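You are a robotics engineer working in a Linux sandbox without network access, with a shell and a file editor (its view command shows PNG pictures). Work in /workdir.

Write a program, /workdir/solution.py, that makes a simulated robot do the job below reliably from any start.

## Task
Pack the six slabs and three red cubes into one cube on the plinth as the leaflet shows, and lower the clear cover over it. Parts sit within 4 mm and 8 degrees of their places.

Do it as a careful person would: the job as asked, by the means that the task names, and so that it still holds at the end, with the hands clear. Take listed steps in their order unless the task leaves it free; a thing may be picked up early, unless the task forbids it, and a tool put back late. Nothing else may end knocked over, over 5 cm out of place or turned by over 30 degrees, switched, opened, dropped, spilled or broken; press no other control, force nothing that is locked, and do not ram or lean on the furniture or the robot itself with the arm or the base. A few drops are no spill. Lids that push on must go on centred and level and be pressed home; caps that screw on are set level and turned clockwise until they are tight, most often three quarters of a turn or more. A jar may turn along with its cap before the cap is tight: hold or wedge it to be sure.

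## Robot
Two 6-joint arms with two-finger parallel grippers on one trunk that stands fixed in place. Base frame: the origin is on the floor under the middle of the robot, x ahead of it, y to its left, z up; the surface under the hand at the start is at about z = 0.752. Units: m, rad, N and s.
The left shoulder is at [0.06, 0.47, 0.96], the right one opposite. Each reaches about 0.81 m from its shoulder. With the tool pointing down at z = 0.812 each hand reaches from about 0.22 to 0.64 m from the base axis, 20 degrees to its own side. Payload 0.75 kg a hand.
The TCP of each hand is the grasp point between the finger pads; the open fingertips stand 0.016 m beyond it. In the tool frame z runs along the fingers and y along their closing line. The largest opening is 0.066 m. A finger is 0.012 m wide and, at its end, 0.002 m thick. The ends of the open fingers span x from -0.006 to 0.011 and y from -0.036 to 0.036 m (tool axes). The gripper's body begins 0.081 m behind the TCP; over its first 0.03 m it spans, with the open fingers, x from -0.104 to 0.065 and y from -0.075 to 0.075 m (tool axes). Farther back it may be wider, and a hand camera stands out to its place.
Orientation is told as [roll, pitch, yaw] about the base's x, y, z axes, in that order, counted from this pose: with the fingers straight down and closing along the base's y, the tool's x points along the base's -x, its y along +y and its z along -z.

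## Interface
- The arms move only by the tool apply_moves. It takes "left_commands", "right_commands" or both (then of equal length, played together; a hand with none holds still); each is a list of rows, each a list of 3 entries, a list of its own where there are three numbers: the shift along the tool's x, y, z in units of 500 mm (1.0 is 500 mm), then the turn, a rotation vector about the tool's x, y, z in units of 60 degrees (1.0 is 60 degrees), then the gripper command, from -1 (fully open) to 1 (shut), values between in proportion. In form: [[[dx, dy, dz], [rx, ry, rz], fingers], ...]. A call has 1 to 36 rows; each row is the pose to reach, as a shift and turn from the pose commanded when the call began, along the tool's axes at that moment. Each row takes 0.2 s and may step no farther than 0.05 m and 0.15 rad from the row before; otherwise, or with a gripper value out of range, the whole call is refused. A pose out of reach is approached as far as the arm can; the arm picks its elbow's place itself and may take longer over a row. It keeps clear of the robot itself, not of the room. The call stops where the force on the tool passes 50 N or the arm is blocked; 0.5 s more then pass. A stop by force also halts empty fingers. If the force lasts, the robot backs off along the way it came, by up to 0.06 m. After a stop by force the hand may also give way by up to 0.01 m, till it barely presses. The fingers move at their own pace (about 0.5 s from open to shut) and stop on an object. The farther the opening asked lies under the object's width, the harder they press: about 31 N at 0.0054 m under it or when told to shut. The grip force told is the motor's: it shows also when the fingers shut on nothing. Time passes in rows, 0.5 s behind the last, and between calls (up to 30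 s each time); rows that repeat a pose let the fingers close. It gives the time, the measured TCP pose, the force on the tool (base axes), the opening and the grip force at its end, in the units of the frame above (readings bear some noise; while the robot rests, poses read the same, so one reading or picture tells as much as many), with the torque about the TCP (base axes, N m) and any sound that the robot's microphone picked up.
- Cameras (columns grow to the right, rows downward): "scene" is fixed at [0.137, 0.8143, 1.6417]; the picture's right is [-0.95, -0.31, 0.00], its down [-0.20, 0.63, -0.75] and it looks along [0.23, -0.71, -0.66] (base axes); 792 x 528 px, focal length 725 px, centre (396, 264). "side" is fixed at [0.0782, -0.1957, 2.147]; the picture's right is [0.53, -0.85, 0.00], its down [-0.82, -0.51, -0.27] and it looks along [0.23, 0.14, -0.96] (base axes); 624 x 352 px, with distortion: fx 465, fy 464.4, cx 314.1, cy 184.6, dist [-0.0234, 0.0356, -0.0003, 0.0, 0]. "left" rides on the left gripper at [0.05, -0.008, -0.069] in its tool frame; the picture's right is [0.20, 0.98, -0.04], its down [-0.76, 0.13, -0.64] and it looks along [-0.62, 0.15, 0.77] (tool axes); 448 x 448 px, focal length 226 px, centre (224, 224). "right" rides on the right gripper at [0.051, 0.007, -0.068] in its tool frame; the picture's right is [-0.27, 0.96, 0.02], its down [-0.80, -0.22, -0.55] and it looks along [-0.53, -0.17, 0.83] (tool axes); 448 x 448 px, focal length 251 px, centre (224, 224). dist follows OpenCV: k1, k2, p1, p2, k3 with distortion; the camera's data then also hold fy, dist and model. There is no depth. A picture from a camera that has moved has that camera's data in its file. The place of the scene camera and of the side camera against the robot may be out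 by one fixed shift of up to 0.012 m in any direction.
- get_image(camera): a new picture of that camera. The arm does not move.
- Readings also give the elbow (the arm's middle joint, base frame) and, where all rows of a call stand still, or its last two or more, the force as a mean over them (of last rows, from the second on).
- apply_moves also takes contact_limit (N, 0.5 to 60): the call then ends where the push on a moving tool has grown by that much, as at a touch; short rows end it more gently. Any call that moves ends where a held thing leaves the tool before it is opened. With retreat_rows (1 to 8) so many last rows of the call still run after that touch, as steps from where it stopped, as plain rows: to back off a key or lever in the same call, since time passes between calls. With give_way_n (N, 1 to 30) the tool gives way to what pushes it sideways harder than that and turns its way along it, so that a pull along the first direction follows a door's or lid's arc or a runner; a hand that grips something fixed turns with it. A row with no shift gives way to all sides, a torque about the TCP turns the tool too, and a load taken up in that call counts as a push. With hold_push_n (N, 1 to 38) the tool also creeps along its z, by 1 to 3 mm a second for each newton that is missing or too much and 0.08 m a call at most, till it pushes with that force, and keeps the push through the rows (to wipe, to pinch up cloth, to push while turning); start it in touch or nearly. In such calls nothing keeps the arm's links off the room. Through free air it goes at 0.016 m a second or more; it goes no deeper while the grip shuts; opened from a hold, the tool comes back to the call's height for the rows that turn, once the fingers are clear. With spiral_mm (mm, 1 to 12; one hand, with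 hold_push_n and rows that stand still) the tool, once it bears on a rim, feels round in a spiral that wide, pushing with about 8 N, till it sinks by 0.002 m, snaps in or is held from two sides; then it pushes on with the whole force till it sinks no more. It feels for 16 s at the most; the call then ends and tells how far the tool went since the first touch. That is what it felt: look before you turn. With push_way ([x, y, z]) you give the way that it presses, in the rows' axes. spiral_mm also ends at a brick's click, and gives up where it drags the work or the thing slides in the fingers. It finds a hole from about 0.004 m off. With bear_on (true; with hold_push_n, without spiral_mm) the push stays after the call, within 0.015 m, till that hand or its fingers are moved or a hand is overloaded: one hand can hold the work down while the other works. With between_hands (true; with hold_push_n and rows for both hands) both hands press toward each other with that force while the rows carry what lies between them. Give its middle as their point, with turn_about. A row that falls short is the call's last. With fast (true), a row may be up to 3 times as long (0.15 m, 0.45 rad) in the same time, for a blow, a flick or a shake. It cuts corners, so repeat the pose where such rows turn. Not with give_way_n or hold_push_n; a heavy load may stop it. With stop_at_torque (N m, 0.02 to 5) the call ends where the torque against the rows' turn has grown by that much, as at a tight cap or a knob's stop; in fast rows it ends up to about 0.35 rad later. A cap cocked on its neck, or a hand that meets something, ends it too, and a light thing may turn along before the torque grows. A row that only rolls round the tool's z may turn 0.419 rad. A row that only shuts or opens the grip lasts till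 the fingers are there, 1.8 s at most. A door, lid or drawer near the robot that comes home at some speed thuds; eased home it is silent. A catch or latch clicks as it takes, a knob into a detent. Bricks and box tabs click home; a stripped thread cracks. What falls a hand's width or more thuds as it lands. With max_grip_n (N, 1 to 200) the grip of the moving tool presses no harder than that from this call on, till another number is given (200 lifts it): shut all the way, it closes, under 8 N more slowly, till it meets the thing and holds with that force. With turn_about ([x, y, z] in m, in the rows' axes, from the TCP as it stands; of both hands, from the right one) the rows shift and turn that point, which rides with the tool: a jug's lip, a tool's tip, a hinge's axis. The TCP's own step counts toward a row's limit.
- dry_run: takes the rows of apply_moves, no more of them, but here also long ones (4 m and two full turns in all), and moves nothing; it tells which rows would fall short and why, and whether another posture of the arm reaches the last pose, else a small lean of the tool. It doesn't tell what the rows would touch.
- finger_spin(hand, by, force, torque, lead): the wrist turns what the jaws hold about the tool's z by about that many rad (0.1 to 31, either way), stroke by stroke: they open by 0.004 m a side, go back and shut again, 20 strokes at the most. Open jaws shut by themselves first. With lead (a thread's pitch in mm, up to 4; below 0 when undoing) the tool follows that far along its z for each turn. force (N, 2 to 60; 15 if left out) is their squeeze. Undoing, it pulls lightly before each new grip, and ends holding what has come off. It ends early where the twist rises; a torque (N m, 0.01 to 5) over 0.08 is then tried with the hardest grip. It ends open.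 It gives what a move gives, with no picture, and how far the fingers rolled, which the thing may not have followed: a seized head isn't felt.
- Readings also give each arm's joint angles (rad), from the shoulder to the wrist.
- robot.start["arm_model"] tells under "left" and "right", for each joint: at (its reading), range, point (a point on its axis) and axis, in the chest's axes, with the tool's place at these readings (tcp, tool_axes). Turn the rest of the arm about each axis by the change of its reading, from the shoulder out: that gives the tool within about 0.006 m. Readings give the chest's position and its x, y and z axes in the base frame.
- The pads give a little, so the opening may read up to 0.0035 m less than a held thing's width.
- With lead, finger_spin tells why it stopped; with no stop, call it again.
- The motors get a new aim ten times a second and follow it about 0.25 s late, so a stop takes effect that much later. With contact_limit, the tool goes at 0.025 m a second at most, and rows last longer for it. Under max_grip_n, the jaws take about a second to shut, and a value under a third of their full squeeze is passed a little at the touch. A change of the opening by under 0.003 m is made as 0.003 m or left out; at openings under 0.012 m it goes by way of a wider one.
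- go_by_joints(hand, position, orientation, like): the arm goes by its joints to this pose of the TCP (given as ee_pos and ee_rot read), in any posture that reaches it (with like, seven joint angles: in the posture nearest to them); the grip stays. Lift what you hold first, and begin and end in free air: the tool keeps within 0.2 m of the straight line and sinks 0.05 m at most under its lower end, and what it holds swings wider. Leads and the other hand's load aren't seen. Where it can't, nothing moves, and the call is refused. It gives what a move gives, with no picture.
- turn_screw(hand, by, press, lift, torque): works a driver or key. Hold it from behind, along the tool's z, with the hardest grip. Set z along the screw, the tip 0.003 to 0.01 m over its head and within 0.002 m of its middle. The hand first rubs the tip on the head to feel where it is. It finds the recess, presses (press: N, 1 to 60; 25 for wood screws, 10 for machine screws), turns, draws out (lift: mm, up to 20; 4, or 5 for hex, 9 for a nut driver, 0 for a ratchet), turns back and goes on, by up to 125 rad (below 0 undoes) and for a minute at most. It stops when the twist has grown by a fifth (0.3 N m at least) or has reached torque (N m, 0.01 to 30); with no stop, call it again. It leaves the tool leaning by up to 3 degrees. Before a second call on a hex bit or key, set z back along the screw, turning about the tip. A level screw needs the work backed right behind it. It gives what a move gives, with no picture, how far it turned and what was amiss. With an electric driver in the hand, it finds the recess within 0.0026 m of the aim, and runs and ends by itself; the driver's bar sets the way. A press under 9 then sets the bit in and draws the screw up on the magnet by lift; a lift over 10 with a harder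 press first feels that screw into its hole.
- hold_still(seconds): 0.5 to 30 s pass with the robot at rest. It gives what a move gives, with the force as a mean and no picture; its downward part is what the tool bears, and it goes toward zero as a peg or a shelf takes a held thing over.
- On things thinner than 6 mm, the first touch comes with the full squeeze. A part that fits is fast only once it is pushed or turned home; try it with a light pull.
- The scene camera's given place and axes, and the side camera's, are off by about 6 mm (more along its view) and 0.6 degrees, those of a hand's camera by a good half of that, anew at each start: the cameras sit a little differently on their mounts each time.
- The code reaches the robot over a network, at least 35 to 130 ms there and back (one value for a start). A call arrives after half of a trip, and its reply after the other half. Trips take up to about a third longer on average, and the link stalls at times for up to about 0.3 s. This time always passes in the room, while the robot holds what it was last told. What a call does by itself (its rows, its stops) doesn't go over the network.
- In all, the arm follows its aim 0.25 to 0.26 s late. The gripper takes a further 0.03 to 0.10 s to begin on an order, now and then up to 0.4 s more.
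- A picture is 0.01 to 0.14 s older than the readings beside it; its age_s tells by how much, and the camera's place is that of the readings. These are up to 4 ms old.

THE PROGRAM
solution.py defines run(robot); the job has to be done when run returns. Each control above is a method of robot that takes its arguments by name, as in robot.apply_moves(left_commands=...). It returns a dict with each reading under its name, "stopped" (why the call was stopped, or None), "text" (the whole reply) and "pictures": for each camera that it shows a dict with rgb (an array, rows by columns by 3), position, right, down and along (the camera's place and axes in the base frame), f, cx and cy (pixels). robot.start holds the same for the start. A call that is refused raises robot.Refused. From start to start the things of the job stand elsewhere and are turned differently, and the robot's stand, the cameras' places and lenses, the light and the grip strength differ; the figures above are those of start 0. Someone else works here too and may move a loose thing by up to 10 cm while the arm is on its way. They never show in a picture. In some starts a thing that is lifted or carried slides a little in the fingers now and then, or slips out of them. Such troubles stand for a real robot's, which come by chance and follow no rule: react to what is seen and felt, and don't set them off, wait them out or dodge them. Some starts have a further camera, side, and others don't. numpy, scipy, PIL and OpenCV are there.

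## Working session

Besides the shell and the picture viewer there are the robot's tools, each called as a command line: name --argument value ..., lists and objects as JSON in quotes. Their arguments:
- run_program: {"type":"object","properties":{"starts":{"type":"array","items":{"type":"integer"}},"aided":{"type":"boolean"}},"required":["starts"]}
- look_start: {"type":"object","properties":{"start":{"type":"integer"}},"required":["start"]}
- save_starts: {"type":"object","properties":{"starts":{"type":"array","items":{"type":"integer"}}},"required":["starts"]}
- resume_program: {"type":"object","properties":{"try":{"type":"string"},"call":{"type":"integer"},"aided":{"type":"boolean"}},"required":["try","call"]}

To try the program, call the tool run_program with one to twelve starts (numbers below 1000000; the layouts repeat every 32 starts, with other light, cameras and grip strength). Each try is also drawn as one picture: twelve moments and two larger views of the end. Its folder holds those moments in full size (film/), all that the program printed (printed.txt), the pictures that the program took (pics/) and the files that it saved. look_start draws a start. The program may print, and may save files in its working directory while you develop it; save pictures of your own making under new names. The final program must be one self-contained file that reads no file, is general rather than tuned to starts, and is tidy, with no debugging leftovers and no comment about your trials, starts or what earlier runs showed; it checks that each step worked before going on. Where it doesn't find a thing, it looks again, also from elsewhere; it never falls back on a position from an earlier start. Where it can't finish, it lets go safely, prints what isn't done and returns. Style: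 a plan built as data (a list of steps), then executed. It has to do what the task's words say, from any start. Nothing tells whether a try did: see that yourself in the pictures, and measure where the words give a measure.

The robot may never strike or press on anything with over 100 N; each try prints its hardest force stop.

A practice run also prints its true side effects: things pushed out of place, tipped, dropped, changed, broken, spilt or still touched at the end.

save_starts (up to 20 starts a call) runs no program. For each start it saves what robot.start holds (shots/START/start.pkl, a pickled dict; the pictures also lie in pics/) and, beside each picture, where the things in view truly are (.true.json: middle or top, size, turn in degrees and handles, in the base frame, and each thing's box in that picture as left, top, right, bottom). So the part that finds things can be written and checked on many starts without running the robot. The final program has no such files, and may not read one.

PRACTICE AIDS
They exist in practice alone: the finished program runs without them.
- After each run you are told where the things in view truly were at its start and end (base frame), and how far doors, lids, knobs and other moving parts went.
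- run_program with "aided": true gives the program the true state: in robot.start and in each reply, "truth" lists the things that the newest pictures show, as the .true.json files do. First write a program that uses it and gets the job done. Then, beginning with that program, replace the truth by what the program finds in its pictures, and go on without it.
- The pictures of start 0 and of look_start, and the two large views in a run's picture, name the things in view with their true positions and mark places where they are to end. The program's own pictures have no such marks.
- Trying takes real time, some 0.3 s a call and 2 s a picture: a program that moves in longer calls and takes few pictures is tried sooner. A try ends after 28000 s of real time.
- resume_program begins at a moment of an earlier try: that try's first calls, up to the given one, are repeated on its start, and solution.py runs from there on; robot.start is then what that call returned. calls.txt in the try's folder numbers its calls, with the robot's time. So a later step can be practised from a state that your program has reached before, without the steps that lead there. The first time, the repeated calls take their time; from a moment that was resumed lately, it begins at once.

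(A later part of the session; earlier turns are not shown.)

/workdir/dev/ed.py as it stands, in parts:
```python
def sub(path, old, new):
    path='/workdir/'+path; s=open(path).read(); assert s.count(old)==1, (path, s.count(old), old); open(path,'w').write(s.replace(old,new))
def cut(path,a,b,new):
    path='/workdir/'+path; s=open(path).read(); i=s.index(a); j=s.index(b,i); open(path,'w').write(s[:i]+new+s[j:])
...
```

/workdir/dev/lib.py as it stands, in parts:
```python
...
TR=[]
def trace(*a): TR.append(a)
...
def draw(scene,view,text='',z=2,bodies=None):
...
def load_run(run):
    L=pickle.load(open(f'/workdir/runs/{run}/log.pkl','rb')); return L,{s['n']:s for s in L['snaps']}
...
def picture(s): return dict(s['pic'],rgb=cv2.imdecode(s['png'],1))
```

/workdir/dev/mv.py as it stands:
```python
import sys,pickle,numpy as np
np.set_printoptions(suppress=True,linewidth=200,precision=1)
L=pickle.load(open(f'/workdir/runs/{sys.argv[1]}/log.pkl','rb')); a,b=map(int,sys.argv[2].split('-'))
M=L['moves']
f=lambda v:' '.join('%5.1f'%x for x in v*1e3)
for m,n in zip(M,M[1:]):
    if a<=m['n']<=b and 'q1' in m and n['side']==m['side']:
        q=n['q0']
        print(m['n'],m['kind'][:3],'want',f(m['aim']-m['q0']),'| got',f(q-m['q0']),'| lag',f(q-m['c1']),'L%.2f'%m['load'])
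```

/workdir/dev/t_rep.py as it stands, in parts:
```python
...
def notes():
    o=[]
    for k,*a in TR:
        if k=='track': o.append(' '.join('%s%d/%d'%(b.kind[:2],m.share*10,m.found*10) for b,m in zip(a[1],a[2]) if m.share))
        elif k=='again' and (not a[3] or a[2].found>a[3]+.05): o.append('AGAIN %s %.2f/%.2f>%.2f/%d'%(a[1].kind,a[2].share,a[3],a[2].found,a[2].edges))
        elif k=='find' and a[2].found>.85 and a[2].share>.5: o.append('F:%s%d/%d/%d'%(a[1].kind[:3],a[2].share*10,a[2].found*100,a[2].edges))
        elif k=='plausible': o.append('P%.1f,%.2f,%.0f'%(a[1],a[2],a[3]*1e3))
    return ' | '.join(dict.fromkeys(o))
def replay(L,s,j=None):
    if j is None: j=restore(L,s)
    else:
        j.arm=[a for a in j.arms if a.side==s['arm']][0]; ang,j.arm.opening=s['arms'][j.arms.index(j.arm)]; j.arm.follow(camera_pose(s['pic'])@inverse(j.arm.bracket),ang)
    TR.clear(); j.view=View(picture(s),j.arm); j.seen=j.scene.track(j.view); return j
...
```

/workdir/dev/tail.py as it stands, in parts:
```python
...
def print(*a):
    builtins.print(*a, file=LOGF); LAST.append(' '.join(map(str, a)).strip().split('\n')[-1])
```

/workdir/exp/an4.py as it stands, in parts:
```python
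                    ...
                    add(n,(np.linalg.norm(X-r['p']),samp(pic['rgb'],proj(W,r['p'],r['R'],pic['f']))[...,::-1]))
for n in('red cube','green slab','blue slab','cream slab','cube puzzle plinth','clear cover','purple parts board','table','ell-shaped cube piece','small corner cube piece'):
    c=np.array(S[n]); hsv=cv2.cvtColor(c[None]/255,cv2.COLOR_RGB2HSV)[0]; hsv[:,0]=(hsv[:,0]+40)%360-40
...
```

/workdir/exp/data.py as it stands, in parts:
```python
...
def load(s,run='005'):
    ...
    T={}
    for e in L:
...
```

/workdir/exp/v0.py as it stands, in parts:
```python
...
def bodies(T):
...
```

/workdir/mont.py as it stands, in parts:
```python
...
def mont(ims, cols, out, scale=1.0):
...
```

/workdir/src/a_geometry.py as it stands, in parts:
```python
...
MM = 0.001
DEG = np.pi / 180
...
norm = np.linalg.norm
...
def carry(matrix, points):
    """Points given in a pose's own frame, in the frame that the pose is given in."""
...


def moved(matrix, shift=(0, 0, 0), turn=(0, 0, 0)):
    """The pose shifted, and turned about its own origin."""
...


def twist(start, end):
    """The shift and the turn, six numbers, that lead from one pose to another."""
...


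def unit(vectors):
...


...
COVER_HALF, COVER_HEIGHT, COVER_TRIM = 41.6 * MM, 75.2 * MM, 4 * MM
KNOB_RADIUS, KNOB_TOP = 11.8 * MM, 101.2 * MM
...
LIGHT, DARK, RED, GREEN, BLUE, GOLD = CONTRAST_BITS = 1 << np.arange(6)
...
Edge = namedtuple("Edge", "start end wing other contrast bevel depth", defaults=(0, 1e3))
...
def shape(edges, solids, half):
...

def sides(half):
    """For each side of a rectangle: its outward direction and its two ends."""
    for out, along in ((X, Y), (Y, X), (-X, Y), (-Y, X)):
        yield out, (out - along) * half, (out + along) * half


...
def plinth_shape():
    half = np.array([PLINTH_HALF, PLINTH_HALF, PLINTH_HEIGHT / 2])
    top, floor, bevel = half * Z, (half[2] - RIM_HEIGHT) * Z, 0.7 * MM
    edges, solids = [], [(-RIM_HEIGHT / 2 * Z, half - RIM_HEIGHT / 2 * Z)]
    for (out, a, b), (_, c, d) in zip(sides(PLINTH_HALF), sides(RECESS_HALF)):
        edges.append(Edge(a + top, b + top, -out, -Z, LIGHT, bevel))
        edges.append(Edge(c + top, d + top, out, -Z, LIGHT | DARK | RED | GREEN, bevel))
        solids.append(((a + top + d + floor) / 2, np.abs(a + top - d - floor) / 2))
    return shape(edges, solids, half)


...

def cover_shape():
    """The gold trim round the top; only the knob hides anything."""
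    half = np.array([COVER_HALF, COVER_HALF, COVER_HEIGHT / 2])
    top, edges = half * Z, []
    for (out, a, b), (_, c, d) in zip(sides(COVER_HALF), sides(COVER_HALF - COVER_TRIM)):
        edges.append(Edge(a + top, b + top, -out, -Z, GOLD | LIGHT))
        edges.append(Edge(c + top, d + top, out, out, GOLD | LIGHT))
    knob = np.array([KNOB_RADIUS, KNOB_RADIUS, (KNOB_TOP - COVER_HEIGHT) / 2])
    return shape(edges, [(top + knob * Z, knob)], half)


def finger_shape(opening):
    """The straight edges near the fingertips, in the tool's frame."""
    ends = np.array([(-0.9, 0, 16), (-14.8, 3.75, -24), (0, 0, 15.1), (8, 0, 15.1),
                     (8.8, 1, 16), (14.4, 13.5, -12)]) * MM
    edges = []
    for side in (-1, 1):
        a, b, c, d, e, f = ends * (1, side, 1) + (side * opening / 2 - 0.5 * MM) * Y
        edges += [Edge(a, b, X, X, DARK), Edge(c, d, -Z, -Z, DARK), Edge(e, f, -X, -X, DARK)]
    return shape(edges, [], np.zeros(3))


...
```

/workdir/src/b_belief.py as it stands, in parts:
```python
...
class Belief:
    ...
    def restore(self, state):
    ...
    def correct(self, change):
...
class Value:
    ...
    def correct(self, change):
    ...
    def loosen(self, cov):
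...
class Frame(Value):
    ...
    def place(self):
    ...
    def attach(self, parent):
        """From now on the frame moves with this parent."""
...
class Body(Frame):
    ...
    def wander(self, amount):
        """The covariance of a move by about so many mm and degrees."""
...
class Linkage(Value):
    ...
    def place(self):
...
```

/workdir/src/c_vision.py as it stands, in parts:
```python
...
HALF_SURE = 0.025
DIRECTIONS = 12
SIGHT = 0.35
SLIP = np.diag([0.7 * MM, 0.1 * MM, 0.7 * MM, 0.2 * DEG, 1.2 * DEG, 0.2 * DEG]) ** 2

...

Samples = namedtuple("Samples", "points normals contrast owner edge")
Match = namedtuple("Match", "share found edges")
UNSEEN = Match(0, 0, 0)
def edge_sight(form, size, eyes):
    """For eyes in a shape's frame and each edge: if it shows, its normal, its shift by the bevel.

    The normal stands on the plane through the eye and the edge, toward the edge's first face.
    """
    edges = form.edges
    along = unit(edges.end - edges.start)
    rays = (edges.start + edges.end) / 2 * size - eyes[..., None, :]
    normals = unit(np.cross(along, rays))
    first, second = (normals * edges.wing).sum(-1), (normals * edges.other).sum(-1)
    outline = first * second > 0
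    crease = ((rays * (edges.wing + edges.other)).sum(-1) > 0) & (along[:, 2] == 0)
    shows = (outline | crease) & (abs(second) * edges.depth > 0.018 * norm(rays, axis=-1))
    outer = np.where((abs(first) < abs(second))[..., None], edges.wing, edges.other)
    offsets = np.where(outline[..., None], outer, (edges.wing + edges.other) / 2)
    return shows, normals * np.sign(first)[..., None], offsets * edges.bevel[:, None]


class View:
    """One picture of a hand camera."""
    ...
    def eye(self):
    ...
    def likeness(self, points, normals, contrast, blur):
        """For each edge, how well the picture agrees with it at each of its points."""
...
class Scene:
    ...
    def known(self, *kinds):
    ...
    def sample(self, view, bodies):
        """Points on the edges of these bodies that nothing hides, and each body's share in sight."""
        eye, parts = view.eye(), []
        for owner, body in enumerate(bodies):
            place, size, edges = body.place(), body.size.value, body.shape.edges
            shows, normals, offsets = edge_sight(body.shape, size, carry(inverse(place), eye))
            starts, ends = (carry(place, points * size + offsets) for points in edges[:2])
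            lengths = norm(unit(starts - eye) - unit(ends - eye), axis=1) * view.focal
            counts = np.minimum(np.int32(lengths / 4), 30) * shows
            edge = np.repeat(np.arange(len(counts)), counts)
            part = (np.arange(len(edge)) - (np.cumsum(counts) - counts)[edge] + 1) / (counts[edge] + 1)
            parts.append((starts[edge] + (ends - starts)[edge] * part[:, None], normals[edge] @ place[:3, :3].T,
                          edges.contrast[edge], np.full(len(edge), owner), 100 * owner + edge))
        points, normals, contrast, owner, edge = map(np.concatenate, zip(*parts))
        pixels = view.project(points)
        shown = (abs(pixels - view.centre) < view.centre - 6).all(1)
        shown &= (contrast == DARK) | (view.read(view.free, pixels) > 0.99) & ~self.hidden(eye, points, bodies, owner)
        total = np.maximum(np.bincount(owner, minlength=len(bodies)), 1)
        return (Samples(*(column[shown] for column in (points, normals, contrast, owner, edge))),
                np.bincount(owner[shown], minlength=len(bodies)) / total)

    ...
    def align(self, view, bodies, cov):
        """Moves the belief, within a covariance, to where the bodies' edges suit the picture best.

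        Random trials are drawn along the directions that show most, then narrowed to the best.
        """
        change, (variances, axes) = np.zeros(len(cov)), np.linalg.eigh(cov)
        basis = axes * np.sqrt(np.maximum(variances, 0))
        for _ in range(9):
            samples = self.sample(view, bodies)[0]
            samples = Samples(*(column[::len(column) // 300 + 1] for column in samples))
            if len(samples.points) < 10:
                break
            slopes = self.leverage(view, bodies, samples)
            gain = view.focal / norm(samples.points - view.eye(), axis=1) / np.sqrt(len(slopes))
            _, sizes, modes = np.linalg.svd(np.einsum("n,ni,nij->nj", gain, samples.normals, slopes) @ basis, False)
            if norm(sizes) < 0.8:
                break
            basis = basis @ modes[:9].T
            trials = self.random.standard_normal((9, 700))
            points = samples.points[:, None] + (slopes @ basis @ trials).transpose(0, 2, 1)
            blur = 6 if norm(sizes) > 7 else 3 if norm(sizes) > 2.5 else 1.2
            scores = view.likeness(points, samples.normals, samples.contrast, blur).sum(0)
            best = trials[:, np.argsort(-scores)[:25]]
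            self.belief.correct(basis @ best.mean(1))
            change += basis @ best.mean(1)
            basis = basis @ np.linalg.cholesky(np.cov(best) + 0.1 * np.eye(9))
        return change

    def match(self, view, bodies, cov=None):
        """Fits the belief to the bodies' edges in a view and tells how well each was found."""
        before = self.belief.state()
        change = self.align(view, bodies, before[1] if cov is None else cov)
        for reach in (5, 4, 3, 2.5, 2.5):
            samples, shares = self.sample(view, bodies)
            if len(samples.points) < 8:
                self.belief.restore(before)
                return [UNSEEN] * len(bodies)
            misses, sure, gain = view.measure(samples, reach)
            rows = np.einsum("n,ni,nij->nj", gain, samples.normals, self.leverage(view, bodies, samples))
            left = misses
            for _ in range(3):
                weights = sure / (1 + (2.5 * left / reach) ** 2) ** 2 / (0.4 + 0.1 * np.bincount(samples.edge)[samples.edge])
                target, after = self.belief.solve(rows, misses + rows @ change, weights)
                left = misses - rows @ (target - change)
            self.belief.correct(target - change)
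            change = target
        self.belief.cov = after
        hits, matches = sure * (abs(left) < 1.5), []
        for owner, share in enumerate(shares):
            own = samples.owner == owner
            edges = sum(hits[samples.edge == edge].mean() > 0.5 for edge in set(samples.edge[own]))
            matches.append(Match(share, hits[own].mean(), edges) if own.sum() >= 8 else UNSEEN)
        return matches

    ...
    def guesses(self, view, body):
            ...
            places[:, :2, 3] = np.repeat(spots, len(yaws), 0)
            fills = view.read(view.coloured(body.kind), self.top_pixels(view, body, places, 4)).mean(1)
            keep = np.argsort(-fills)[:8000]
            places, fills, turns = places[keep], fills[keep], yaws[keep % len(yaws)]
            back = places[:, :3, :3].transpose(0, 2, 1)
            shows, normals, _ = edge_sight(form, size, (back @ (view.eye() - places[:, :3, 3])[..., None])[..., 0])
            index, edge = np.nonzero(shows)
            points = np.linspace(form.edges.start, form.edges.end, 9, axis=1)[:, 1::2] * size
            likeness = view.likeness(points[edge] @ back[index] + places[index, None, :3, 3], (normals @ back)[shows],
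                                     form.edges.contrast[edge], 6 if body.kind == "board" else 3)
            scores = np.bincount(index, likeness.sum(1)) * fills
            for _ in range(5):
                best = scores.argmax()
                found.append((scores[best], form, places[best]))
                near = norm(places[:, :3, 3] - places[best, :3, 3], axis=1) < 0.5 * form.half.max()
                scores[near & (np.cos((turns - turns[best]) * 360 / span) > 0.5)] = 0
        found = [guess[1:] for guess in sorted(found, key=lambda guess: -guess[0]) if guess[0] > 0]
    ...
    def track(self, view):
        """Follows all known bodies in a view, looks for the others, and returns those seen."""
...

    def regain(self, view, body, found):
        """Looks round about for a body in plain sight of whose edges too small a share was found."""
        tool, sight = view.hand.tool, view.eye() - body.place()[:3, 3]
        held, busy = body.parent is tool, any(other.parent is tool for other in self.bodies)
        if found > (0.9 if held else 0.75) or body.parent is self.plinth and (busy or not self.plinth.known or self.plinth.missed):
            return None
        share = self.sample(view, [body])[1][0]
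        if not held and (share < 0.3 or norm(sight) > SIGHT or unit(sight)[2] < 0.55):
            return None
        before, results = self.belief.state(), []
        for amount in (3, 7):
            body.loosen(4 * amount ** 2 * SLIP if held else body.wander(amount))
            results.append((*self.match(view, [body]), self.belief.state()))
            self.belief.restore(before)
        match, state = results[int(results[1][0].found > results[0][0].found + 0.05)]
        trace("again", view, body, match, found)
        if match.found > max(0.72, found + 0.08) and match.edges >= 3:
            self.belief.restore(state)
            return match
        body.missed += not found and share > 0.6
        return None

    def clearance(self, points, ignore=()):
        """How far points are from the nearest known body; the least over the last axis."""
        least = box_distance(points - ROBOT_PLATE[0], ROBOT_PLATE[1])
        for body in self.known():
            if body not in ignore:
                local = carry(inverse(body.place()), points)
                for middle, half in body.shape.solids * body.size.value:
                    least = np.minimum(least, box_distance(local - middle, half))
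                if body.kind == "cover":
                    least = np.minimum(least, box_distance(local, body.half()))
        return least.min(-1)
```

View /workdir/tmp/a.png

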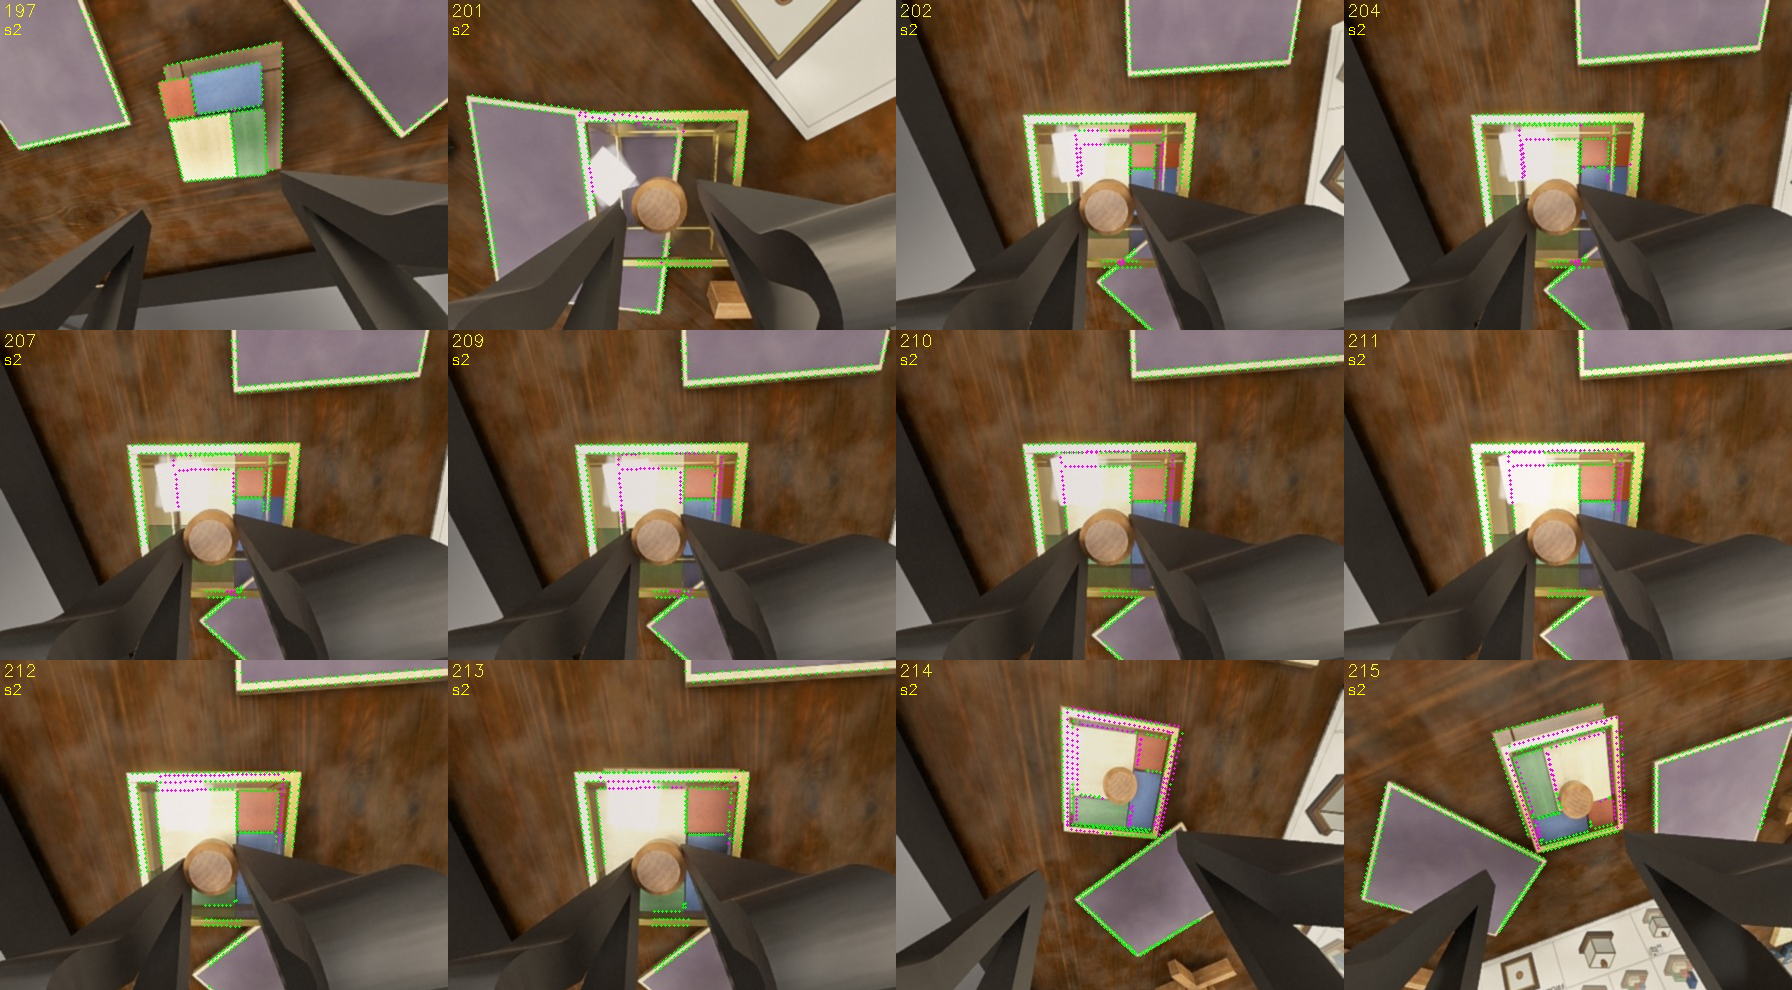

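```bash
cd /workdir && cat > dev/tr.py <<'EOF'
# tr.py RUN a-b : true positions (mm, base) of things over the plinth at each picture
import sys,pickle,numpy as np
L=pickle.load(open(f'/workdir/runs/{sys.argv[1]}/log.pkl','rb')); a,b=map(int,sys.argv[2].split('-'))
P=None
for s in L['snaps']:
    T=s['truth'] or []
    for t in T:
        if 'plinth' in t['name']: P=np.array(t['centre'])
    if a<=s['n']<=b:
        near=sorted([t for t in T if np.linalg.norm((np.array(t['centre'])-P)[:2])<.06 and (t['centre'][2]>P[2]+float(sys.argv[3])*1e-3 or 'plinth' in t['name'])],key=lambda t:(t['name'],t['centre'][2]))
        print(s['n'],' '.join('%s(%.0f %.0f %.0f y%.0f t%.0f)'%(t['name'].split()[-1 if t['name'][:2] in('cu','cl') else 0][:2],*(np.array(t['centre'])*1e3),(t['yaw']+45)%90-45,(t['tilt']+45)%90-45) for t in near))
EOF
python3 dev/tr.py 009_start2 197-215 50; python3 dev/mv.py 009_start2 202-214; cat dev/t_rep.py dev/ed.py
```

```text
197 bl(395 22 824 y-12 t0) cr(364 52 836 y-12 t0) pl(374 39 769 y-12 t0) gr(356 17 824 y-12 t0) re(402 57 836 y-13 t0)
198 bl(395 22 824 y-12 t0) cr(364 52 836 y-12 t0) pl(374 39 769 y-12 t0) gr(356 17 824 y-12 t0) re(402 57 836 y-13 t0)
199 bl(395 22 824 y-12 t0) cr(364 52 836 y-12 t0) pl(374 39 769 y-12 t0) gr(356 17 824 y-12 t0) re(402 57 836 y-13 t0)
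200 bl(395 22 824 y-12 t0) cr(364 52 836 y-12 t0) pl(374 39 769 y-12 t0) gr(356 17 824 y-12 t0) re(402 57 836 y-13 t0)
201 bl(395 22 824 y-12 t0) cr(364 52 836 y-12 t0) pl(374 39 769 y-12 t0) gr(356 17 824 y-12 t0) re(402 57 836 y-13 t0)
202 bl(395 22 824 y-12 t0) co(373 39 924 y-11 t0) cr(364 52 836 y-12 t0) pl(374 39 769 y-12 t0) gr(356 17 824 y-12 t0) re(402 57 836 y-13 t0)
203 bl(395 22 824 y-12 t0) co(372 36 912 y-12 t1) cr(364 52 836 y-12 t0) pl(374 39 769 y-12 t0) gr(356 17 824 y-12 t0) re(402 57 836 y-13 t0)
204 bl(395 22 824 y-12 t0) co(371 36 898 y-12 t1) cr(364 52 836 y-12 t0) pl(374 39 769 y-12 t0) gr(356 17 824 y-12 t0) re(402 57 836 y-13 t0)
205 bl(395 22 824 y-12 t0) co(371 36 897 y-12 t1) cr(364 52 836 y-12 t0) pl(374 39 769 y-12 t0) gr(356 17 824 y-12 t0) re(402 57 836 y-13 t0)
206 bl(395 22 824 y-12 t0) co(372 36 896 y-12 t1) cr(364 52 836 y-12 t0) pl(374 39 769 y-12 t0) gr(356 17 824 y-12 t0) re(402 56 836 y-12 t0)
207 bl(394 21 824 y-11 t0) co(372 36 895 y-12 t1) cr(364 52 836 y-12 t0) pl(374 39 769 y-12 t0) gr(356 17 824 y-12 t0) re(401 56 836 y-12 t0)
208 bl(394 21 824 y-11 t0) co(372 36 895 y-12 t1) cr(364 52 836 y-12 t0) pl(374 39 769 y-12 t0) gr(356 17 824 y-12 t0) re(401 56 836 y-12 t0)
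209 bl(393 21 825 y-11 t0) co(371 36 883 y-11 t1) cr(363 51 836 y-11 t0) pl(374 39 769 y-12 t0) gr(356 16 824 y-11 t0) re(400 55 836 y-11 t0)
210 bl(393 20 824 y-11 t0) co(371 36 864 y-11 t1) cr(362 50 836 y-11 t0) pl(374 39 769 y-12 t0) gr(356 15 825 y-11 t0) re(399 55 836 y-11 t0)
211 bl(393 20 824 y-11 t0) co(371 36 863 y-11 t1) cr(362 50 836 y-11 t0) pl(374 39 769 y-12 t0) gr(356 15 825 y-11 t0) re(399 55 836 y-11 t0)
212 bl(393 20 824 y-12 t0) co(371 36 842 y-11 t1) cr(362 49 837 y-11 t1) pl(374 39 769 y-12 t0) gr(356 15 825 y-11 t1) re(399 55 836 y-11 t1)
213 bl(393 20 824 y-12 t0) co(371 36 832 y-11 t1) cr(362 49 837 y-11 t1) pl(374 39 769 y-12 t0) gr(356 15 825 y-11 t1) re(399 55 836 y-12 t1)
214 bl(393 20 824 y-12 t0) co(371 37 831 y-11 t0) cr(363 50 836 y-11 t0) pl(374 39 769 y-12 t0) gr(356 15 824 y-11 t0) re(400 56 836 y-12 t0)
215 bl(393 20 824 y-12 t0) co(371 37 831 y-11 t0) cr(363 50 836 y-11 t0) pl(374 39 769 y-12 t0) gr(356 15 824 y-11 t0) re(400 56 836 y-12 t0)
202 run want  -5.6 -15.9  55.3  10.1 -43.6  -9.5 | got  -4.3 -11.3  60.8   7.3 -45.8 -12.4 | lag   2.8  53.1   4.5  -4.9   1.3   0.7 L0.53
203 run want  -2.3   0.4  29.4   6.8 -33.0  -4.8 | got   0.1  -2.6  52.4   5.8 -47.6 -10.3 | lag   3.9   2.9  22.0  -3.1 -11.1  -2.0 L0.54
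205 tri want  -0.2   0.0   0.0   0.1  -5.0   0.0 | got  -0.4   3.1  -0.1  -0.0  -0.6  -0.3 | lag   3.6   6.0  21.9  -3.2  -7.6  -2.3 L0.54
206 tri want   0.6   0.0   0.0   0.2  -4.3   0.0 | got  -0.1   4.4  -4.5   0.1   1.7  -0.7 | lag   3.0  10.4  17.3  -3.3  -2.5  -3.0 L0.54
208 run want  -3.2  -2.9  43.3  12.9 -42.7 -18.6 | got  -2.2   0.6  39.0   8.6 -37.1 -13.7 | lag   2.5  52.1  -5.3  -6.4   9.1   8.4 L0.53
209 run want   1.0   3.1  58.5   7.5 -64.0 -19.8 | got   0.6   5.9  52.3   4.5 -60.6 -16.7 | lag  -2.4   8.7  -7.2  -5.1   6.8   6.6 L0.54
210 tri want   0.4   0.0   0.0  -0.0   4.3   0.0 | got  -0.1  -0.2   3.1   0.1  -1.4   0.0 | lag  -2.9   8.5  -4.1  -5.0  -4.4   6.6 L0.54
211 run want   4.1  19.0  31.0  -4.4 -42.0 -13.4 | got   5.4  18.8  35.2  -9.2 -48.4 -10.0 | lag  -0.7   5.8   3.2  -1.5  -2.9   6.9 L0.54
212 run want   1.3  19.6   0.8  -2.4  -9.5  -8.0 | got   2.9  17.7   0.5  -4.9  -8.5  -5.4 | lag  -0.4   4.1  -1.3   0.8   4.5   6.1 L0.54
213 run want   0.0 -23.7 -57.8  -7.0  79.7  18.5 | got  -0.1 -18.4 -67.4  -9.8  87.3  21.2 | lag  -2.1  54.1   5.5   0.5   3.1  -0.5 L0.54
213 run want  71.4 -40.8 -96.6 -206.6 243.8   4.5 | got  70.0 -43.0 -104.2 -209.1 251.5   6.8 | lag  -3.4  46.2   7.5   0.8   3.2  -0.8 L0.53
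214 run want -29.1  75.9 -129.5   7.5  53.2 -1253.9 | got -28.2  71.7 -122.3   9.9  51.0 -1257.7 | lag   2.4   1.8  22.2   0.3  -6.7  -0.2 L0.55
# replay: t_rep.py RUN a-b [chain] : re-track logged pictures with the present code
from lib import *
def notes():
    o=[]
    for k,*a in TR:
        if k=='track': o.append(' '.join('%s%d/%d'%(b.kind[:2],m.share*10,m.found*10) for b,m in zip(a[1],a[2]) if m.share))
        elif k=='again' and (not a[3] or a[2].found>a[3]+.05): o.append('AGAIN %s %.2f/%.2f>%.2f/%d'%(a[1].kind,a[2].share,a[3],a[2].found,a[2].edges))
        elif k=='find' and a[2].found>.85 and a[2].share>.5: o.append('F:%s%d/%d/%d'%(a[1].kind[:3],a[2].share*10,a[2].found*100,a[2].edges))
        elif k=='plausible': o.append('P%.1f,%.2f,%.0f'%(a[1],a[2],a[3]*1e3))
    return ' | '.join(dict.fromkeys(o))
def replay(L,s,j=None):
    if j is None: j=restore(L,s)
    else:
        j.arm=[a for a in j.arms if a.side==s['arm']][0]; ang,j.arm.opening=s['arms'][j.arms.index(j.arm)]; j.arm.follow(camera_pose(s['pic'])@inverse(j.arm.bracket),ang)
    TR.clear(); j.view=View(picture(s),j.arm); j.seen=j.scene.track(j.view); return j
if __name__=='__main__':
    ims=[]; chain='chain' in sys.argv
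    for a in sys.argv[1:]:
        if a=='chain': continue
        if '_' in a: L,S=load_run(a); j=None; continue
        a=a.split('-')
        for n in range(int(a[0]),int(a[-1])+1):
            t=time.time(); j=replay(L,S[n],j if chain else None); ims.append(draw(j.scene,j.view,str(n),1)[:330])
            print(n,'%.1fs k%d'%(time.time()-t,len(j.scene.known())),notes()[:260],*((j.held.value[:3,3]*1e3,j.held.value[:2,2]/DEG) if j.held else ()))
    mont(ims,min(4,len(ims)),'/workdir/tmp/a.png')
def sub(path, old, new):
    path='/workdir/'+path; s=open(path).read(); assert s.count(old)==1, (path, s.count(old), old); open(path,'w').write(s.replace(old,new))
def cut(path,a,b,new):
    path='/workdir/'+path; s=open(path).read(); i=s.index(a); j=s.index(b,i); open(path,'w').write(s[:i]+new+s[j:])
G,B,V,A,W,J=['src/'+n+'.py' for n in 'a_geometry b_belief c_vision d_arm e_worker f_job'.split()]
```

```bash
cd /workdir/dev && cat > t_held.py <<'EOF'
# first look after each grip: fit from the logged prior (optionally with a made-up slide) against the truth
from t_rep import *
def true_hold(j,s):
    T=s['truth'] or []; pl=[t for t in T if 'plinth' in t['name']]
    if not pl: return None
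    off=j.plinth.place()[:3,3]-pl[0]['centre']; k=j.held.kind
    c=[np.array(t['centre'])+off-(k=='cover')*13e-3*j.scene.size.value[0]*Z for t in T if k in t['name']]
    return min(c,key=lambda p:norm(p-j.held.place()[:3,3])) if c else None
def cases(runs):
    for run in runs:
        L,S=load_run(run); last=None
        for n,s in S.items():
            j=restore(L,s); h=j.held and j.scene.bodies.index(j.held)
            if j.held and h!=last and j.held.kind!='plinth': yield run,L,S,n
            last=h
if __name__=='__main__':
    runs=sorted(os.path.basename(p) for a in sys.argv[2:] for p in glob.glob('/workdir/runs/'+a+'*'))
    slides=eval(sys.argv[1]); bad=tot=0
    for run,L,S,n in cases(runs):
        o=[]
        for sl in slides:
            j=restore(L,S[n]); v0=j.held.value
            j.held.value=moved(v0,-np.array([sl[0],0,sl[1]])*MM,-sl[2]*DEG*Y)
            TR.clear(); j.view=View(picture(S[n]),j.arm); j.seen=j.scene.track(j.view)
            if n+1 in S and restore(L,S[n+1]).held: replay(L,S[n+1],j); s=S[n+1]
            else: s=S[n]
            t=true_hold(j,s)
            if t is None: continue
            e=(j.held.place()[:3,3]-t)@j.arm.tool.place()[:3,:3]*1e3; d=twist(v0,j.held.value)
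            tot+=1; bad+=norm(e)>3
            o.append('%s d(%.0f %.0f %.0f) e(%.0f %.0f) f%.2f'%('XX' if norm(e)>3 else '  ',d[0]*1e3,d[2]*1e3,d[4]/DEG,e[0],e[2],j.seen.get(j.held,UNSEEN).found))
        if o and (len(slides)==1 or any('XX' in q for q in o)): print(run[:3],run[9:],n,j.held.kind,*o)
    print('bad',bad,'of',tot)
EOF
OPENBLAS_NUM_THREADS=1 timeout 550 python3 t_held.py '[(0,0,0)]' 008 > /tmp/h8.txt & OPENBLAS_NUM_THREADS=1 timeout 550 python3 t_held.py '[(0,0,0)]' 009 > /tmp/h9.txt; wait; paste /tmp/h8.txt /tmp/h9.txt | column -t -s$'\t'
```

```text
bash: column: command not found
```

```bash
paste /tmp/h8.txt /tmp/h9.txt
```

```text
008 0 37 cream    d(-0 0 0) e(-1 -0) f0.81	009 0 27 cream    d(-0 -0 0) e(-1 -0) f0.77
008 0 56 red    d(0 -1 -1) e(-0 -1) f0.94	009 0 39 red    d(-0 -0 -0) e(-0 -1) f0.96
008 0 78 red    d(0 -0 -1) e(-1 -1) f1.00	009 0 58 red    d(0 -1 -0) e(-0 -0) f1.00
008 0 93 green    d(1 1 0) e(0 -1) f0.95	009 0 69 green    d(1 0 1) e(0 0) f0.96
008 0 136 red    d(0 -1 -1) e(0 -1) f0.98	009 0 86 blue    d(1 -0 -0) e(-1 -1) f0.99
008 0 146 green    d(-0 -0 -0) e(0 -1) f1.00	009 0 105 cream    d(-0 -0 -0) e(-1 -0) f0.98
008 0 156 red    d(-0 -1 -1) e(-0 -2) f1.00	009 0 118 green    d(0 0 -1) e(-0 -1) f0.99
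008 0 166 cream XX d(-0 0 -0) e(-18 -1) f0.00	009 0 127 green    d(0 -0 -0) e(-1 -0) f0.97
008 0 177 cream XX d(3 -4 -14) e(3 -4) f0.86	009 0 145 blue    d(0 -1 -0) e(0 -1) f0.97
008 0 194 red    d(1 -1 -1) e(0 -1) f0.99	009 0 160 red    d(-0 -1 -1) e(-0 -1) f1.00
008 0 211 red    d(0 -1 -1) e(0 -1) f0.99	009 1 27 cream    d(-0 5 -1) e(-1 -1) f0.76
008 0 223 green    d(0 -0 0) e(-1 -1) f0.99	009 1 38 red XX d(5 -11 -26) e(4 -13) f0.88
008 0 249 blue    d(-0 -0 0) e(-0 -0) f1.00	009 1 55 red    d(-1 2 4) e(-1 1) f0.95
008 0 264 cream    d(-0 -2 0) e(-1 -1) f0.99	009 1 71 green    d(-0 -1 0) e(1 -2) f0.93
008 0 279 green    d(-0 0 -1) e(-0 -1) f0.99	009 1 83 blue    d(1 4 -1) e(-0 -3) f0.92
008 0 287 green    d(-0 -0 -1) e(0 -1) f0.98	009 1 101 cream XX d(2 -2 -7) e(2 -4) f0.85
008 0 303 blue    d(0 -0 -0) e(1 0) f0.88	009 1 117 green    d(-1 2 -3) e(-1 -1) f0.95
008 0 325 red    d(0 -0 -1) e(-0 0) f0.99	009 1 134 blue    d(1 0 2) e(1 -2) f0.84
008 1 42 cream    d(-0 -1 -0) e(0 -1) f0.78	009 1 147 red XX d(0 -0 0) e(-1 -3) f0.99
008 1 59 red    d(-0 -0 0) e(1 -1) f0.78	009 2 28 cream    d(0 0 -0) e(0 -1) f0.94
008 1 75 red    d(-1 0 -1) e(0 -1) f0.98	009 2 39 red    d(0 -0 -1) e(0 -1) f0.98
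008 1 90 green    d(-0 -0 0) e(-1 -1) f0.89	009 2 65 red    d(0 -1 -1) e(1 -1) f0.99
008 1 106 blue    d(0 -1 -1) e(-0 -2) f0.93	009 2 89 red    d(0 -1 -1) e(0 -1) f0.99
008 2 27 cream    d(1 -0 0) e(-0 0) f0.91	009 2 101 red    d(0 1 -1) e(-0 -1) f0.79
008 2 41 red    d(-0 -0 -1) e(1 -1) f0.99	009 2 111 green    d(0 -0 -0) e(0 -1) f0.99
008 2 54 red    d(-0 0 -1) e(-0 -2) f0.84	009 2 124 blue    d(0 -1 -0) e(-0 -1) f0.97
008 2 66 green    d(0 0 -0) e(0 0) f0.98	009 2 140 cream    d(0 -0 -0) e(-1 -1) f0.86
008 2 82 green    d(-1 -1 -2) e(-0 -1) f0.98	009 2 150 green    d(-0 -0 -1) e(-0 -0) f0.93
008 2 95 blue    d(0 -0 -0) e(-0 -1) f0.99	009 2 162 blue    d(0 -1 -1) e(0 -1) f0.83
008 3 25 cream    d(0 -1 -1) e(1 -2) f0.98	009 2 178 red    d(-1 -1 -1) e(0 -1) f1.00
008 3 41 red    d(0 -0 -1) e(0 -2) f0.99	009 2 202 cover    d(1 0 0) e(1 1) f0.98
008 3 58 red    d(-0 0 -1) e(-2 -1) f1.00	009 3 30 cream    d(1 -1 -1) e(-0 -1) f0.98
008 3 69 green    d(-1 0 1) e(-1 -0) f0.96	009 3 43 red    d(0 -0 -1) e(0 -2) f0.99
008 3 83 blue    d(0 -1 0) e(-0 -1) f1.00	009 3 60 red    d(-0 -0 -1) e(-1 0) f1.00
008 3 94 cream    d(1 -0 -1) e(-1 -2) f1.00	009 3 75 green    d(-0 -1 1) e(-2 -1) f0.92
008 3 105 green    d(-0 -0 -1) e(1 -2) f1.00	009 3 89 blue    d(0 -1 -0) e(0 -2) f0.96
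008 3 113 green    d(-0 -0 -0) e(0 -1) f0.93	009 3 103 cream    d(-0 -1 -1) e(-0 -3) f0.83
008 4 27 cream XX d(3 -4 -13) e(2 -5) f0.86	009 3 115 green    d(0 0 -1) e(1 -1) f1.00
008 4 43 red    d(-0 -0 -0) e(0 -3) f0.87	009 3 123 green    d(1 -0 -0) e(-1 -0) f0.87
008 4 59 red    d(-1 -1 -1) e(1 -2) f0.85	009 3 138 blue    d(-0 -0 0) e(0 -0) f0.98
008 4 71 green    d(-1 -2 -1) e(-1 -2) f0.92	009 3 154 red    d(-0 0 -0) e(1 -1) f0.84
008 4 85 blue    d(0 -1 0) e(-1 -3) f1.00	009 4 25 cream    d(1 1 -19) e(1 -0) f0.82
008 4 98 blue    d(-0 -1 -0) e(-0 -2) f0.99	009 4 38 cream XX d(4 -2 -8) e(4 -4) f0.82
008 4 106 red    d(0 1 -1) e(1 -1) f0.94	009 4 61 cream XX d(4 -3 -8) e(4 -4) f0.84
008 4 114 green XX d(-1 -1 -0) e(-2 -1) f0.99	009 4 76 cream    d(0 -0 0) e(0 -2) f0.84
008 4 123 red    d(-1 -0 -2) e(1 -1) f0.85	009 4 89 cream    d(2 1 -19) e(1 -0) f0.83
008 4 134 green    d(0 -0 -0) e(0 -2) f0.99	009 5 36 cream    d(-0 -0 0) e(1 -0) f0.77
008 4 150 blue    d(0 -1 0) e(1 -1) f0.99	009 5 47 red    d(-0 0 1) e(-0 -1) f0.87
008 4 163 cream    d(0 -0 -0) e(-0 -1) f0.85	009 5 73 red    d(0 -1 -1) e(-0 -1) f0.98
008 4 176 green    d(1 4 2) e(0 -1) f0.99	009 5 84 green    d(-2 -1 -1) e(-1 -1) f1.00
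008 4 187 blue XX d(2 1 -1) e(3 -5) f0.64	009 5 97 blue    d(1 -1 -1) e(-0 -2) f0.98
008 5 72 cream XX d(2 -4 -16) e(2 -5) f0.89	009 5 111 cream XX d(3 -2 -10) e(2 -3) f0.80
008 5 88 red    d(1 -1 -1) e(-0 -2) f0.99	009 5 123 cream XX d(3 -2 -10) e(3 -3) f0.82
008 5 104 red    d(-0 0 1) e(-1 -1) f0.91	009 5 139 cream    d(1 1 -24) e(-0 1) f0.86
008 5 115 green    d(-0 -1 -1) e(-1 -0) f1.00	bad 7 of 54
008 5 129 blue    d(0 -0 0) e(0 -1) f0.99	
008 5 144 cream    d(2 -1 -15) e(2 -2) f0.81	
008 5 157 green    d(-1 0 -0) e(-1 -1) f1.00	
008 5 169 blue    d(0 0 0) e(-1 -1) f1.00	
008 5 179 blue    d(0 -1 -0) e(-1 -1) f1.00	
008 5 188 blue    d(0 -1 -0) e(0 -2) f1.00	
008 5 196 blue    d(0 -1 0) e(1 -1) f1.00	
008 5 204 blue    d(0 -0 -0) e(0 -2) f1.00	
008 5 214 blue    d(0 -0 -1) e(0 -1) f1.00	
bad 6 of 64	
```

```bash
cd /workdir/dev && cp -r ../src ../src_009 && cat > /tmp/e1.py <<'EOF'
import sys; sys.path.insert(0,'/workdir/dev')
from ed import *
sub(V,'Samples = namedtuple("Samples", "points normals contrast owner edge")','Samples = namedtuple("Samples", "points normals contrast weight owner edge")')
sub(V,'''    """For eyes in a shape's frame and each edge: if it shows, its normal, its shift by the bevel.

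    The normal stands on the plane through the eye and the edge, toward the edge's first face.
    """''','''    """For eyes in a shape's frame and each edge: how surely it shows, its normal, its bevel's shift.

    The normal stands on the plane through the eye and the edge, toward the edge's first face. An
    outline shows surely; a crease between two faces shows only if they are lit differently.
    """''')
sub(V,'''    shows = (outline | crease) & (abs(second) * edges.depth > 0.018 * norm(rays, axis=-1))
''','''    shows = np.maximum(outline, CREASE * crease) * (abs(second) * edges.depth > 0.018 * norm(rays, axis=-1))
''')
sub(V,'DIRECTIONS = 12\n','DIRECTIONS = 12\nCREASE = 0.25\n')
sub(V,'np.minimum(np.int32(lengths / 4), 30) * shows','np.minimum(np.int32(lengths / 4), 30) * (shows > 0)')
sub(V,'''                          edges.contrast[edge], np.full(len(edge), owner), 100 * owner + edge))
        points, normals, contrast, owner, edge = map(np.concatenate, zip(*parts))
''','''                          edges.contrast[edge] | DARK * (shows[edge] < 1), shows[edge], np.full(len(edge), owner), 100 * owner + edge))
        points, _, contrast, _, owner, _ = columns = list(map(np.concatenate, zip(*parts)))
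''')
sub(V,'for column in (points, normals, contrast, owner, edge))),','for column in columns)),')
sub(V,'scores = view.likeness(points, samples.normals, samples.contrast, blur).sum(0)','scores = samples.weight @ view.likeness(points, samples.normals, samples.contrast, blur)')
sub(V,'Match(share, hits[own].mean(), edges)','Match(share, np.average(hits[own], weights=samples.weight[own]), edges)')
sub(V,'(normals @ back)[shows],','(normals @ back)[index, edge],')
cut(V,'    def regain(','    def clearance(','''    def regain(self, view, body, found):
        """Looks round about for a body in plain sight of whose edges too small a share was found.

        A held body is looked for farther down, where it would be had it slid in the fingers.
        """
        tool, sight = view.hand.tool, view.eye() - body.place()[:3, 3]
        held, busy = body.parent is tool, any(other.parent is tool for other in self.bodies)
        if found > (0.9 if held else 0.75) or body.parent is self.plinth and (busy or not self.plinth.known or self.plinth.missed):
            return None
        share = self.sample(view, [body])[1][0]
        if not held and (share < 0.3 or norm(sight) > SIGHT or unit(sight)[2] < 0.55):
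            return None
        before, results = self.belief.state(), []
        for slide, amount in ((0, 3), (3, 2), (6, 2), (9, 2), (12, 2), (0, 7)) if held else ((0, 3), (0, 7)):
            body.correct(np.r_[-slide * MM * tool.place()[2, :3], 0, 0, 0])
            body.loosen(amount ** 2 * SLIP if held else body.wander(amount))
            match, = self.match(view, [body])
            results.append((match.found - 0.012 * amount - 0.002 * slide, match, self.belief.state()))
            self.belief.restore(before)
        _, match, state = max(results, key=lambda result: result[0])
        trace("again", view, body, match, found)
        if match.found > max(0.72, found + 0.08) and match.edges >= 3:
            self.belief.restore(state)
            return match
        body.missed += not found and share > 0.6
        return None

''')
cut(G,'def cover_shape():','def finger_shape','''def cover_shape():
    """The gold trim round the top. The walls mirror so much that they count as hiding things."""
    half = np.array([COVER_HALF, COVER_HALF, COVER_HEIGHT / 2])
    knob = np.array([KNOB_RADIUS, KNOB_RADIUS, (KNOB_TOP - COVER_HEIGHT) / 2])
    top = half * Z
    edges, solids = [], [(top + knob * Z, knob)]
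    for (out, a, b), (_, c, d) in zip(sides(COVER_HALF), sides(COVER_HALF - COVER_TRIM)):
        edges.append(Edge(a + top, b + top, -out, -Z, GOLD | LIGHT))
        edges.append(Edge(c + top, d + top, out, out, GOLD | LIGHT))
        solids.append(box_between(a + top, d - top - 2.5 * MM * out))
    return shape(edges, solids, half)


''')
sub(G,'solids.append(((a + top + d + floor) / 2, np.abs(a + top - d - floor) / 2))','solids.append(box_between(a + top, d + floor))')
sub(G,'def sides(half):','''def box_between(corner, opposite):
    """A box as its middle and its half sizes."""
    return (corner + opposite) / 2, abs(corner - opposite) / 2


def sides(half):''')
EOF
python3 /tmp/e1.py; OPENBLAS_NUM_THREADS=1 timeout 550 python3 t_held.py '[(0,0,0),(0,4,0),(0,8,0),(2,6,4)]' 008 > /tmp/h8.txt & OPENBLAS_NUM_THREADS=1 timeout 550 python3 t_held.py '[(0,0,0),(0,4,0),(0,8,0),(2,6,4)]' 009 > /tmp/h9.txt; wait; cat /tmp/h8.txt /tmp/h9.txt
```

```text
008 0 93 green    d(1 1 0) e(0 -1) f0.97    d(1 0 0) e(0 -1) f0.99    d(1 1 0) e(0 -1) f0.98 XX d(-4 3 -7) e(-5 2) f0.98
008 0 166 cream XX d(-0 0 -0) e(-18 -1) f0.00 XX d(-0 -4 -0) e(-18 -5) f0.00 XX d(-0 -8 -0) e(-18 -9) f0.00 XX d(-2 -6 -4) e(-19 -7) f0.00
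008 4 71 green    d(-1 -2 -1) e(-1 -2) f0.97    d(-1 -2 -1) e(-0 -2) f0.97 XX d(-0 -3 -1) e(-0 -3) f0.88    d(-1 -2 -1) e(-0 -3) f0.95
008 4 114 green XX d(-1 -1 -0) e(-2 -1) f0.99 XX d(-1 -1 -0) e(-2 -1) f0.99 XX d(-1 -1 -0) e(-2 -1) f0.99 XX d(-0 -1 -0) e(-2 -1) f0.99
008 5 104 red    d(-0 0 1) e(-1 -1) f1.00    d(-0 0 1) e(-1 -1) f1.00    d(-0 0 1) e(-1 -1) f1.00 XX d(1 -2 -5) e(1 -3) f0.95
008 5 214 blue    d(0 -0 -1) e(0 -1) f1.00    d(1 -1 -1) e(1 -2) f1.00 XX d(-0 -8 -0) e(0 -8) f0.00 XX d(-1 -2 -8) e(-1 -3) f1.00
bad 13 of 256
009 1 101 cream    d(-0 -0 0) e(-1 -2) f0.92    d(-0 -0 -0) e(-1 -2) f0.92    d(-0 -0 -0) e(-1 -2) f0.92 XX d(3 -2 -5) e(2 -4) f0.84
009 1 147 red    d(0 -0 0) e(1 -3) f0.99 XX d(1 -1 -0) e(1 -3) f0.99    d(-0 0 2) e(-0 -2) f1.00 XX d(0 -1 0) e(1 -3) f0.99
009 5 47 red    d(-0 0 1) e(-0 -1) f1.00    d(0 -0 1) e(-0 -1) f1.00 XX d(1 -2 1) e(1 -3) f1.00    d(0 -1 1) e(0 -2) f1.00
bad 4 of 216
```

```bash
cd /workdir/dev && cat > t_cov.py <<'EOF'
from t_rep import *
L,S=load_run(sys.argv[1]); a,b=map(int,sys.argv[2].split('-')); j=None; ims=[]
for n in range(a,b+1):
    s=S[n]
    if j is not None:
        if j.held and not restore(L,s).held: j.held.attach(j.plinth); j.held.loosen(j.held.wander(1)); j.held=None
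        if j.held:
            for o in j.scene.known():
                if j.plinth in (o,o.parent): o.loosen(o.wander(1 if o is j.plinth else .3))
    j=replay(L,s,j); T={t['name']:t for t in s['truth']}
    true=(np.array(T['clear cover']['centre'])-T['cube puzzle plinth']['centre'])*1e3
    est=(carry(j.cover.place(),13e-3*Z)-j.plinth.place()[:3,3])*1e3
    print(n,est.round(1),true,(j.plinth.place()[:2,3]*1e3).round(1),notes()[:150]); ims.append(draw(j.scene,j.view,str(n),1)[:330])
mont(ims[::1][-12:],4,'/workdir/tmp/a.png')
EOF
OPENBLAS_NUM_THREADS=1 python3 t_cov.py 009_start2 202-215
```

```text
202 [ -0.4   1.1 154.2] [ -1.   0. 155.] [375.2  37.7] bl2/9 co5/9 cr5/5 re10/9 bo4/9 bo2/9 | bl2/9 co5/9 re10/9 bo4/9 bo2/9
203 [ -0.6  -1.  142.4] [ -2.  -3. 143.] [375.1  37.4] co5/9 cr3/4 re5/8 bo4/9 bo2/9 | co5/9 re5/8 bo4/9 bo2/9
204 [  0.1  -1.2 129.1] [ -3.  -3. 129.] [373.6  37.4] co5/9 cr3/4 re5/9 bo4/9 bo2/9 | co5/9 re5/9 bo4/9 bo2/9
205 [ -0.2  -1.6 128.3] [ -3.  -3. 128.] [373.6  37.4] co5/9 cr3/4 re5/9 bo4/9 bo2/9 | co5/9 re5/9 bo4/9 bo2/9
206 [  0.2  -1.6 126.6] [ -2.  -3. 127.] [373.5  37.3] co5/9 cr3/4 re5/9 bo4/9 bo2/9 | co5/9 re5/9 bo4/9 bo2/9
207 [  0.   -1.1 125.5] [ -2.  -3. 126.] [373.9  37.1] co5/9 cr1/9 re5/9 bo4/9 bo2/9
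208 [  0.3  -1.2 125.5] [ -2.  -3. 126.] [373.6  37.2] co5/9 cr2/6 re5/9 bo4/9 bo2/9
209 [  0.2  -1.2 113.6] [ -3.  -3. 114.] [373.1  36.7] bl1/9 co5/9 cr3/4 re5/9 bo3/9 bo2/9 | bl1/9 co5/9 re5/9 bo3/9 bo2/9
210 [ 0.7 -0.1 95.2] [-3. -3. 95.] [372.7  36. ] co5/9 cr6/5 re5/9 bo3/9 bo2/9
211 [ 0.6 -0.1 94.2] [-3. -3. 94.] [372.6  35.8] co5/9 cr3/6 re5/9 bo3/9 bo2/9
212 [ 0.2 -0.1 73.6] [-3. -3. 73.] [372.8  35.5] bl1/9 gr1/9 co5/9 cr3/9 re5/9 bo2/9 bo2/9
213 [-0.3 -0.1 62.8] [-3. -3. 63.] [373.1  35.7] bl2/9 gr1/9 co5/9 cr3/9 re5/9 bo1/9 bo3/9
214 [-0.5  0.5 62.8] [-3. -2. 62.] [373.1  36. ] bl1/5 gr3/8 pl1/0 co10/9 cr6/8 re3/9 bo6/9 | bl1/7 gr3/9 co10/9 cr6/8 re3/8 bo6/9
215 [-1.6 -0.4 62.4] [-3. -2. 62.] [375.5  38.1] bl4/9 gr5/7 pl3/6 co9/9 cr5/9 re4/9 bo5/9 bo7/9 | AGAIN plinth 0.32/0.68>1.00/3
```

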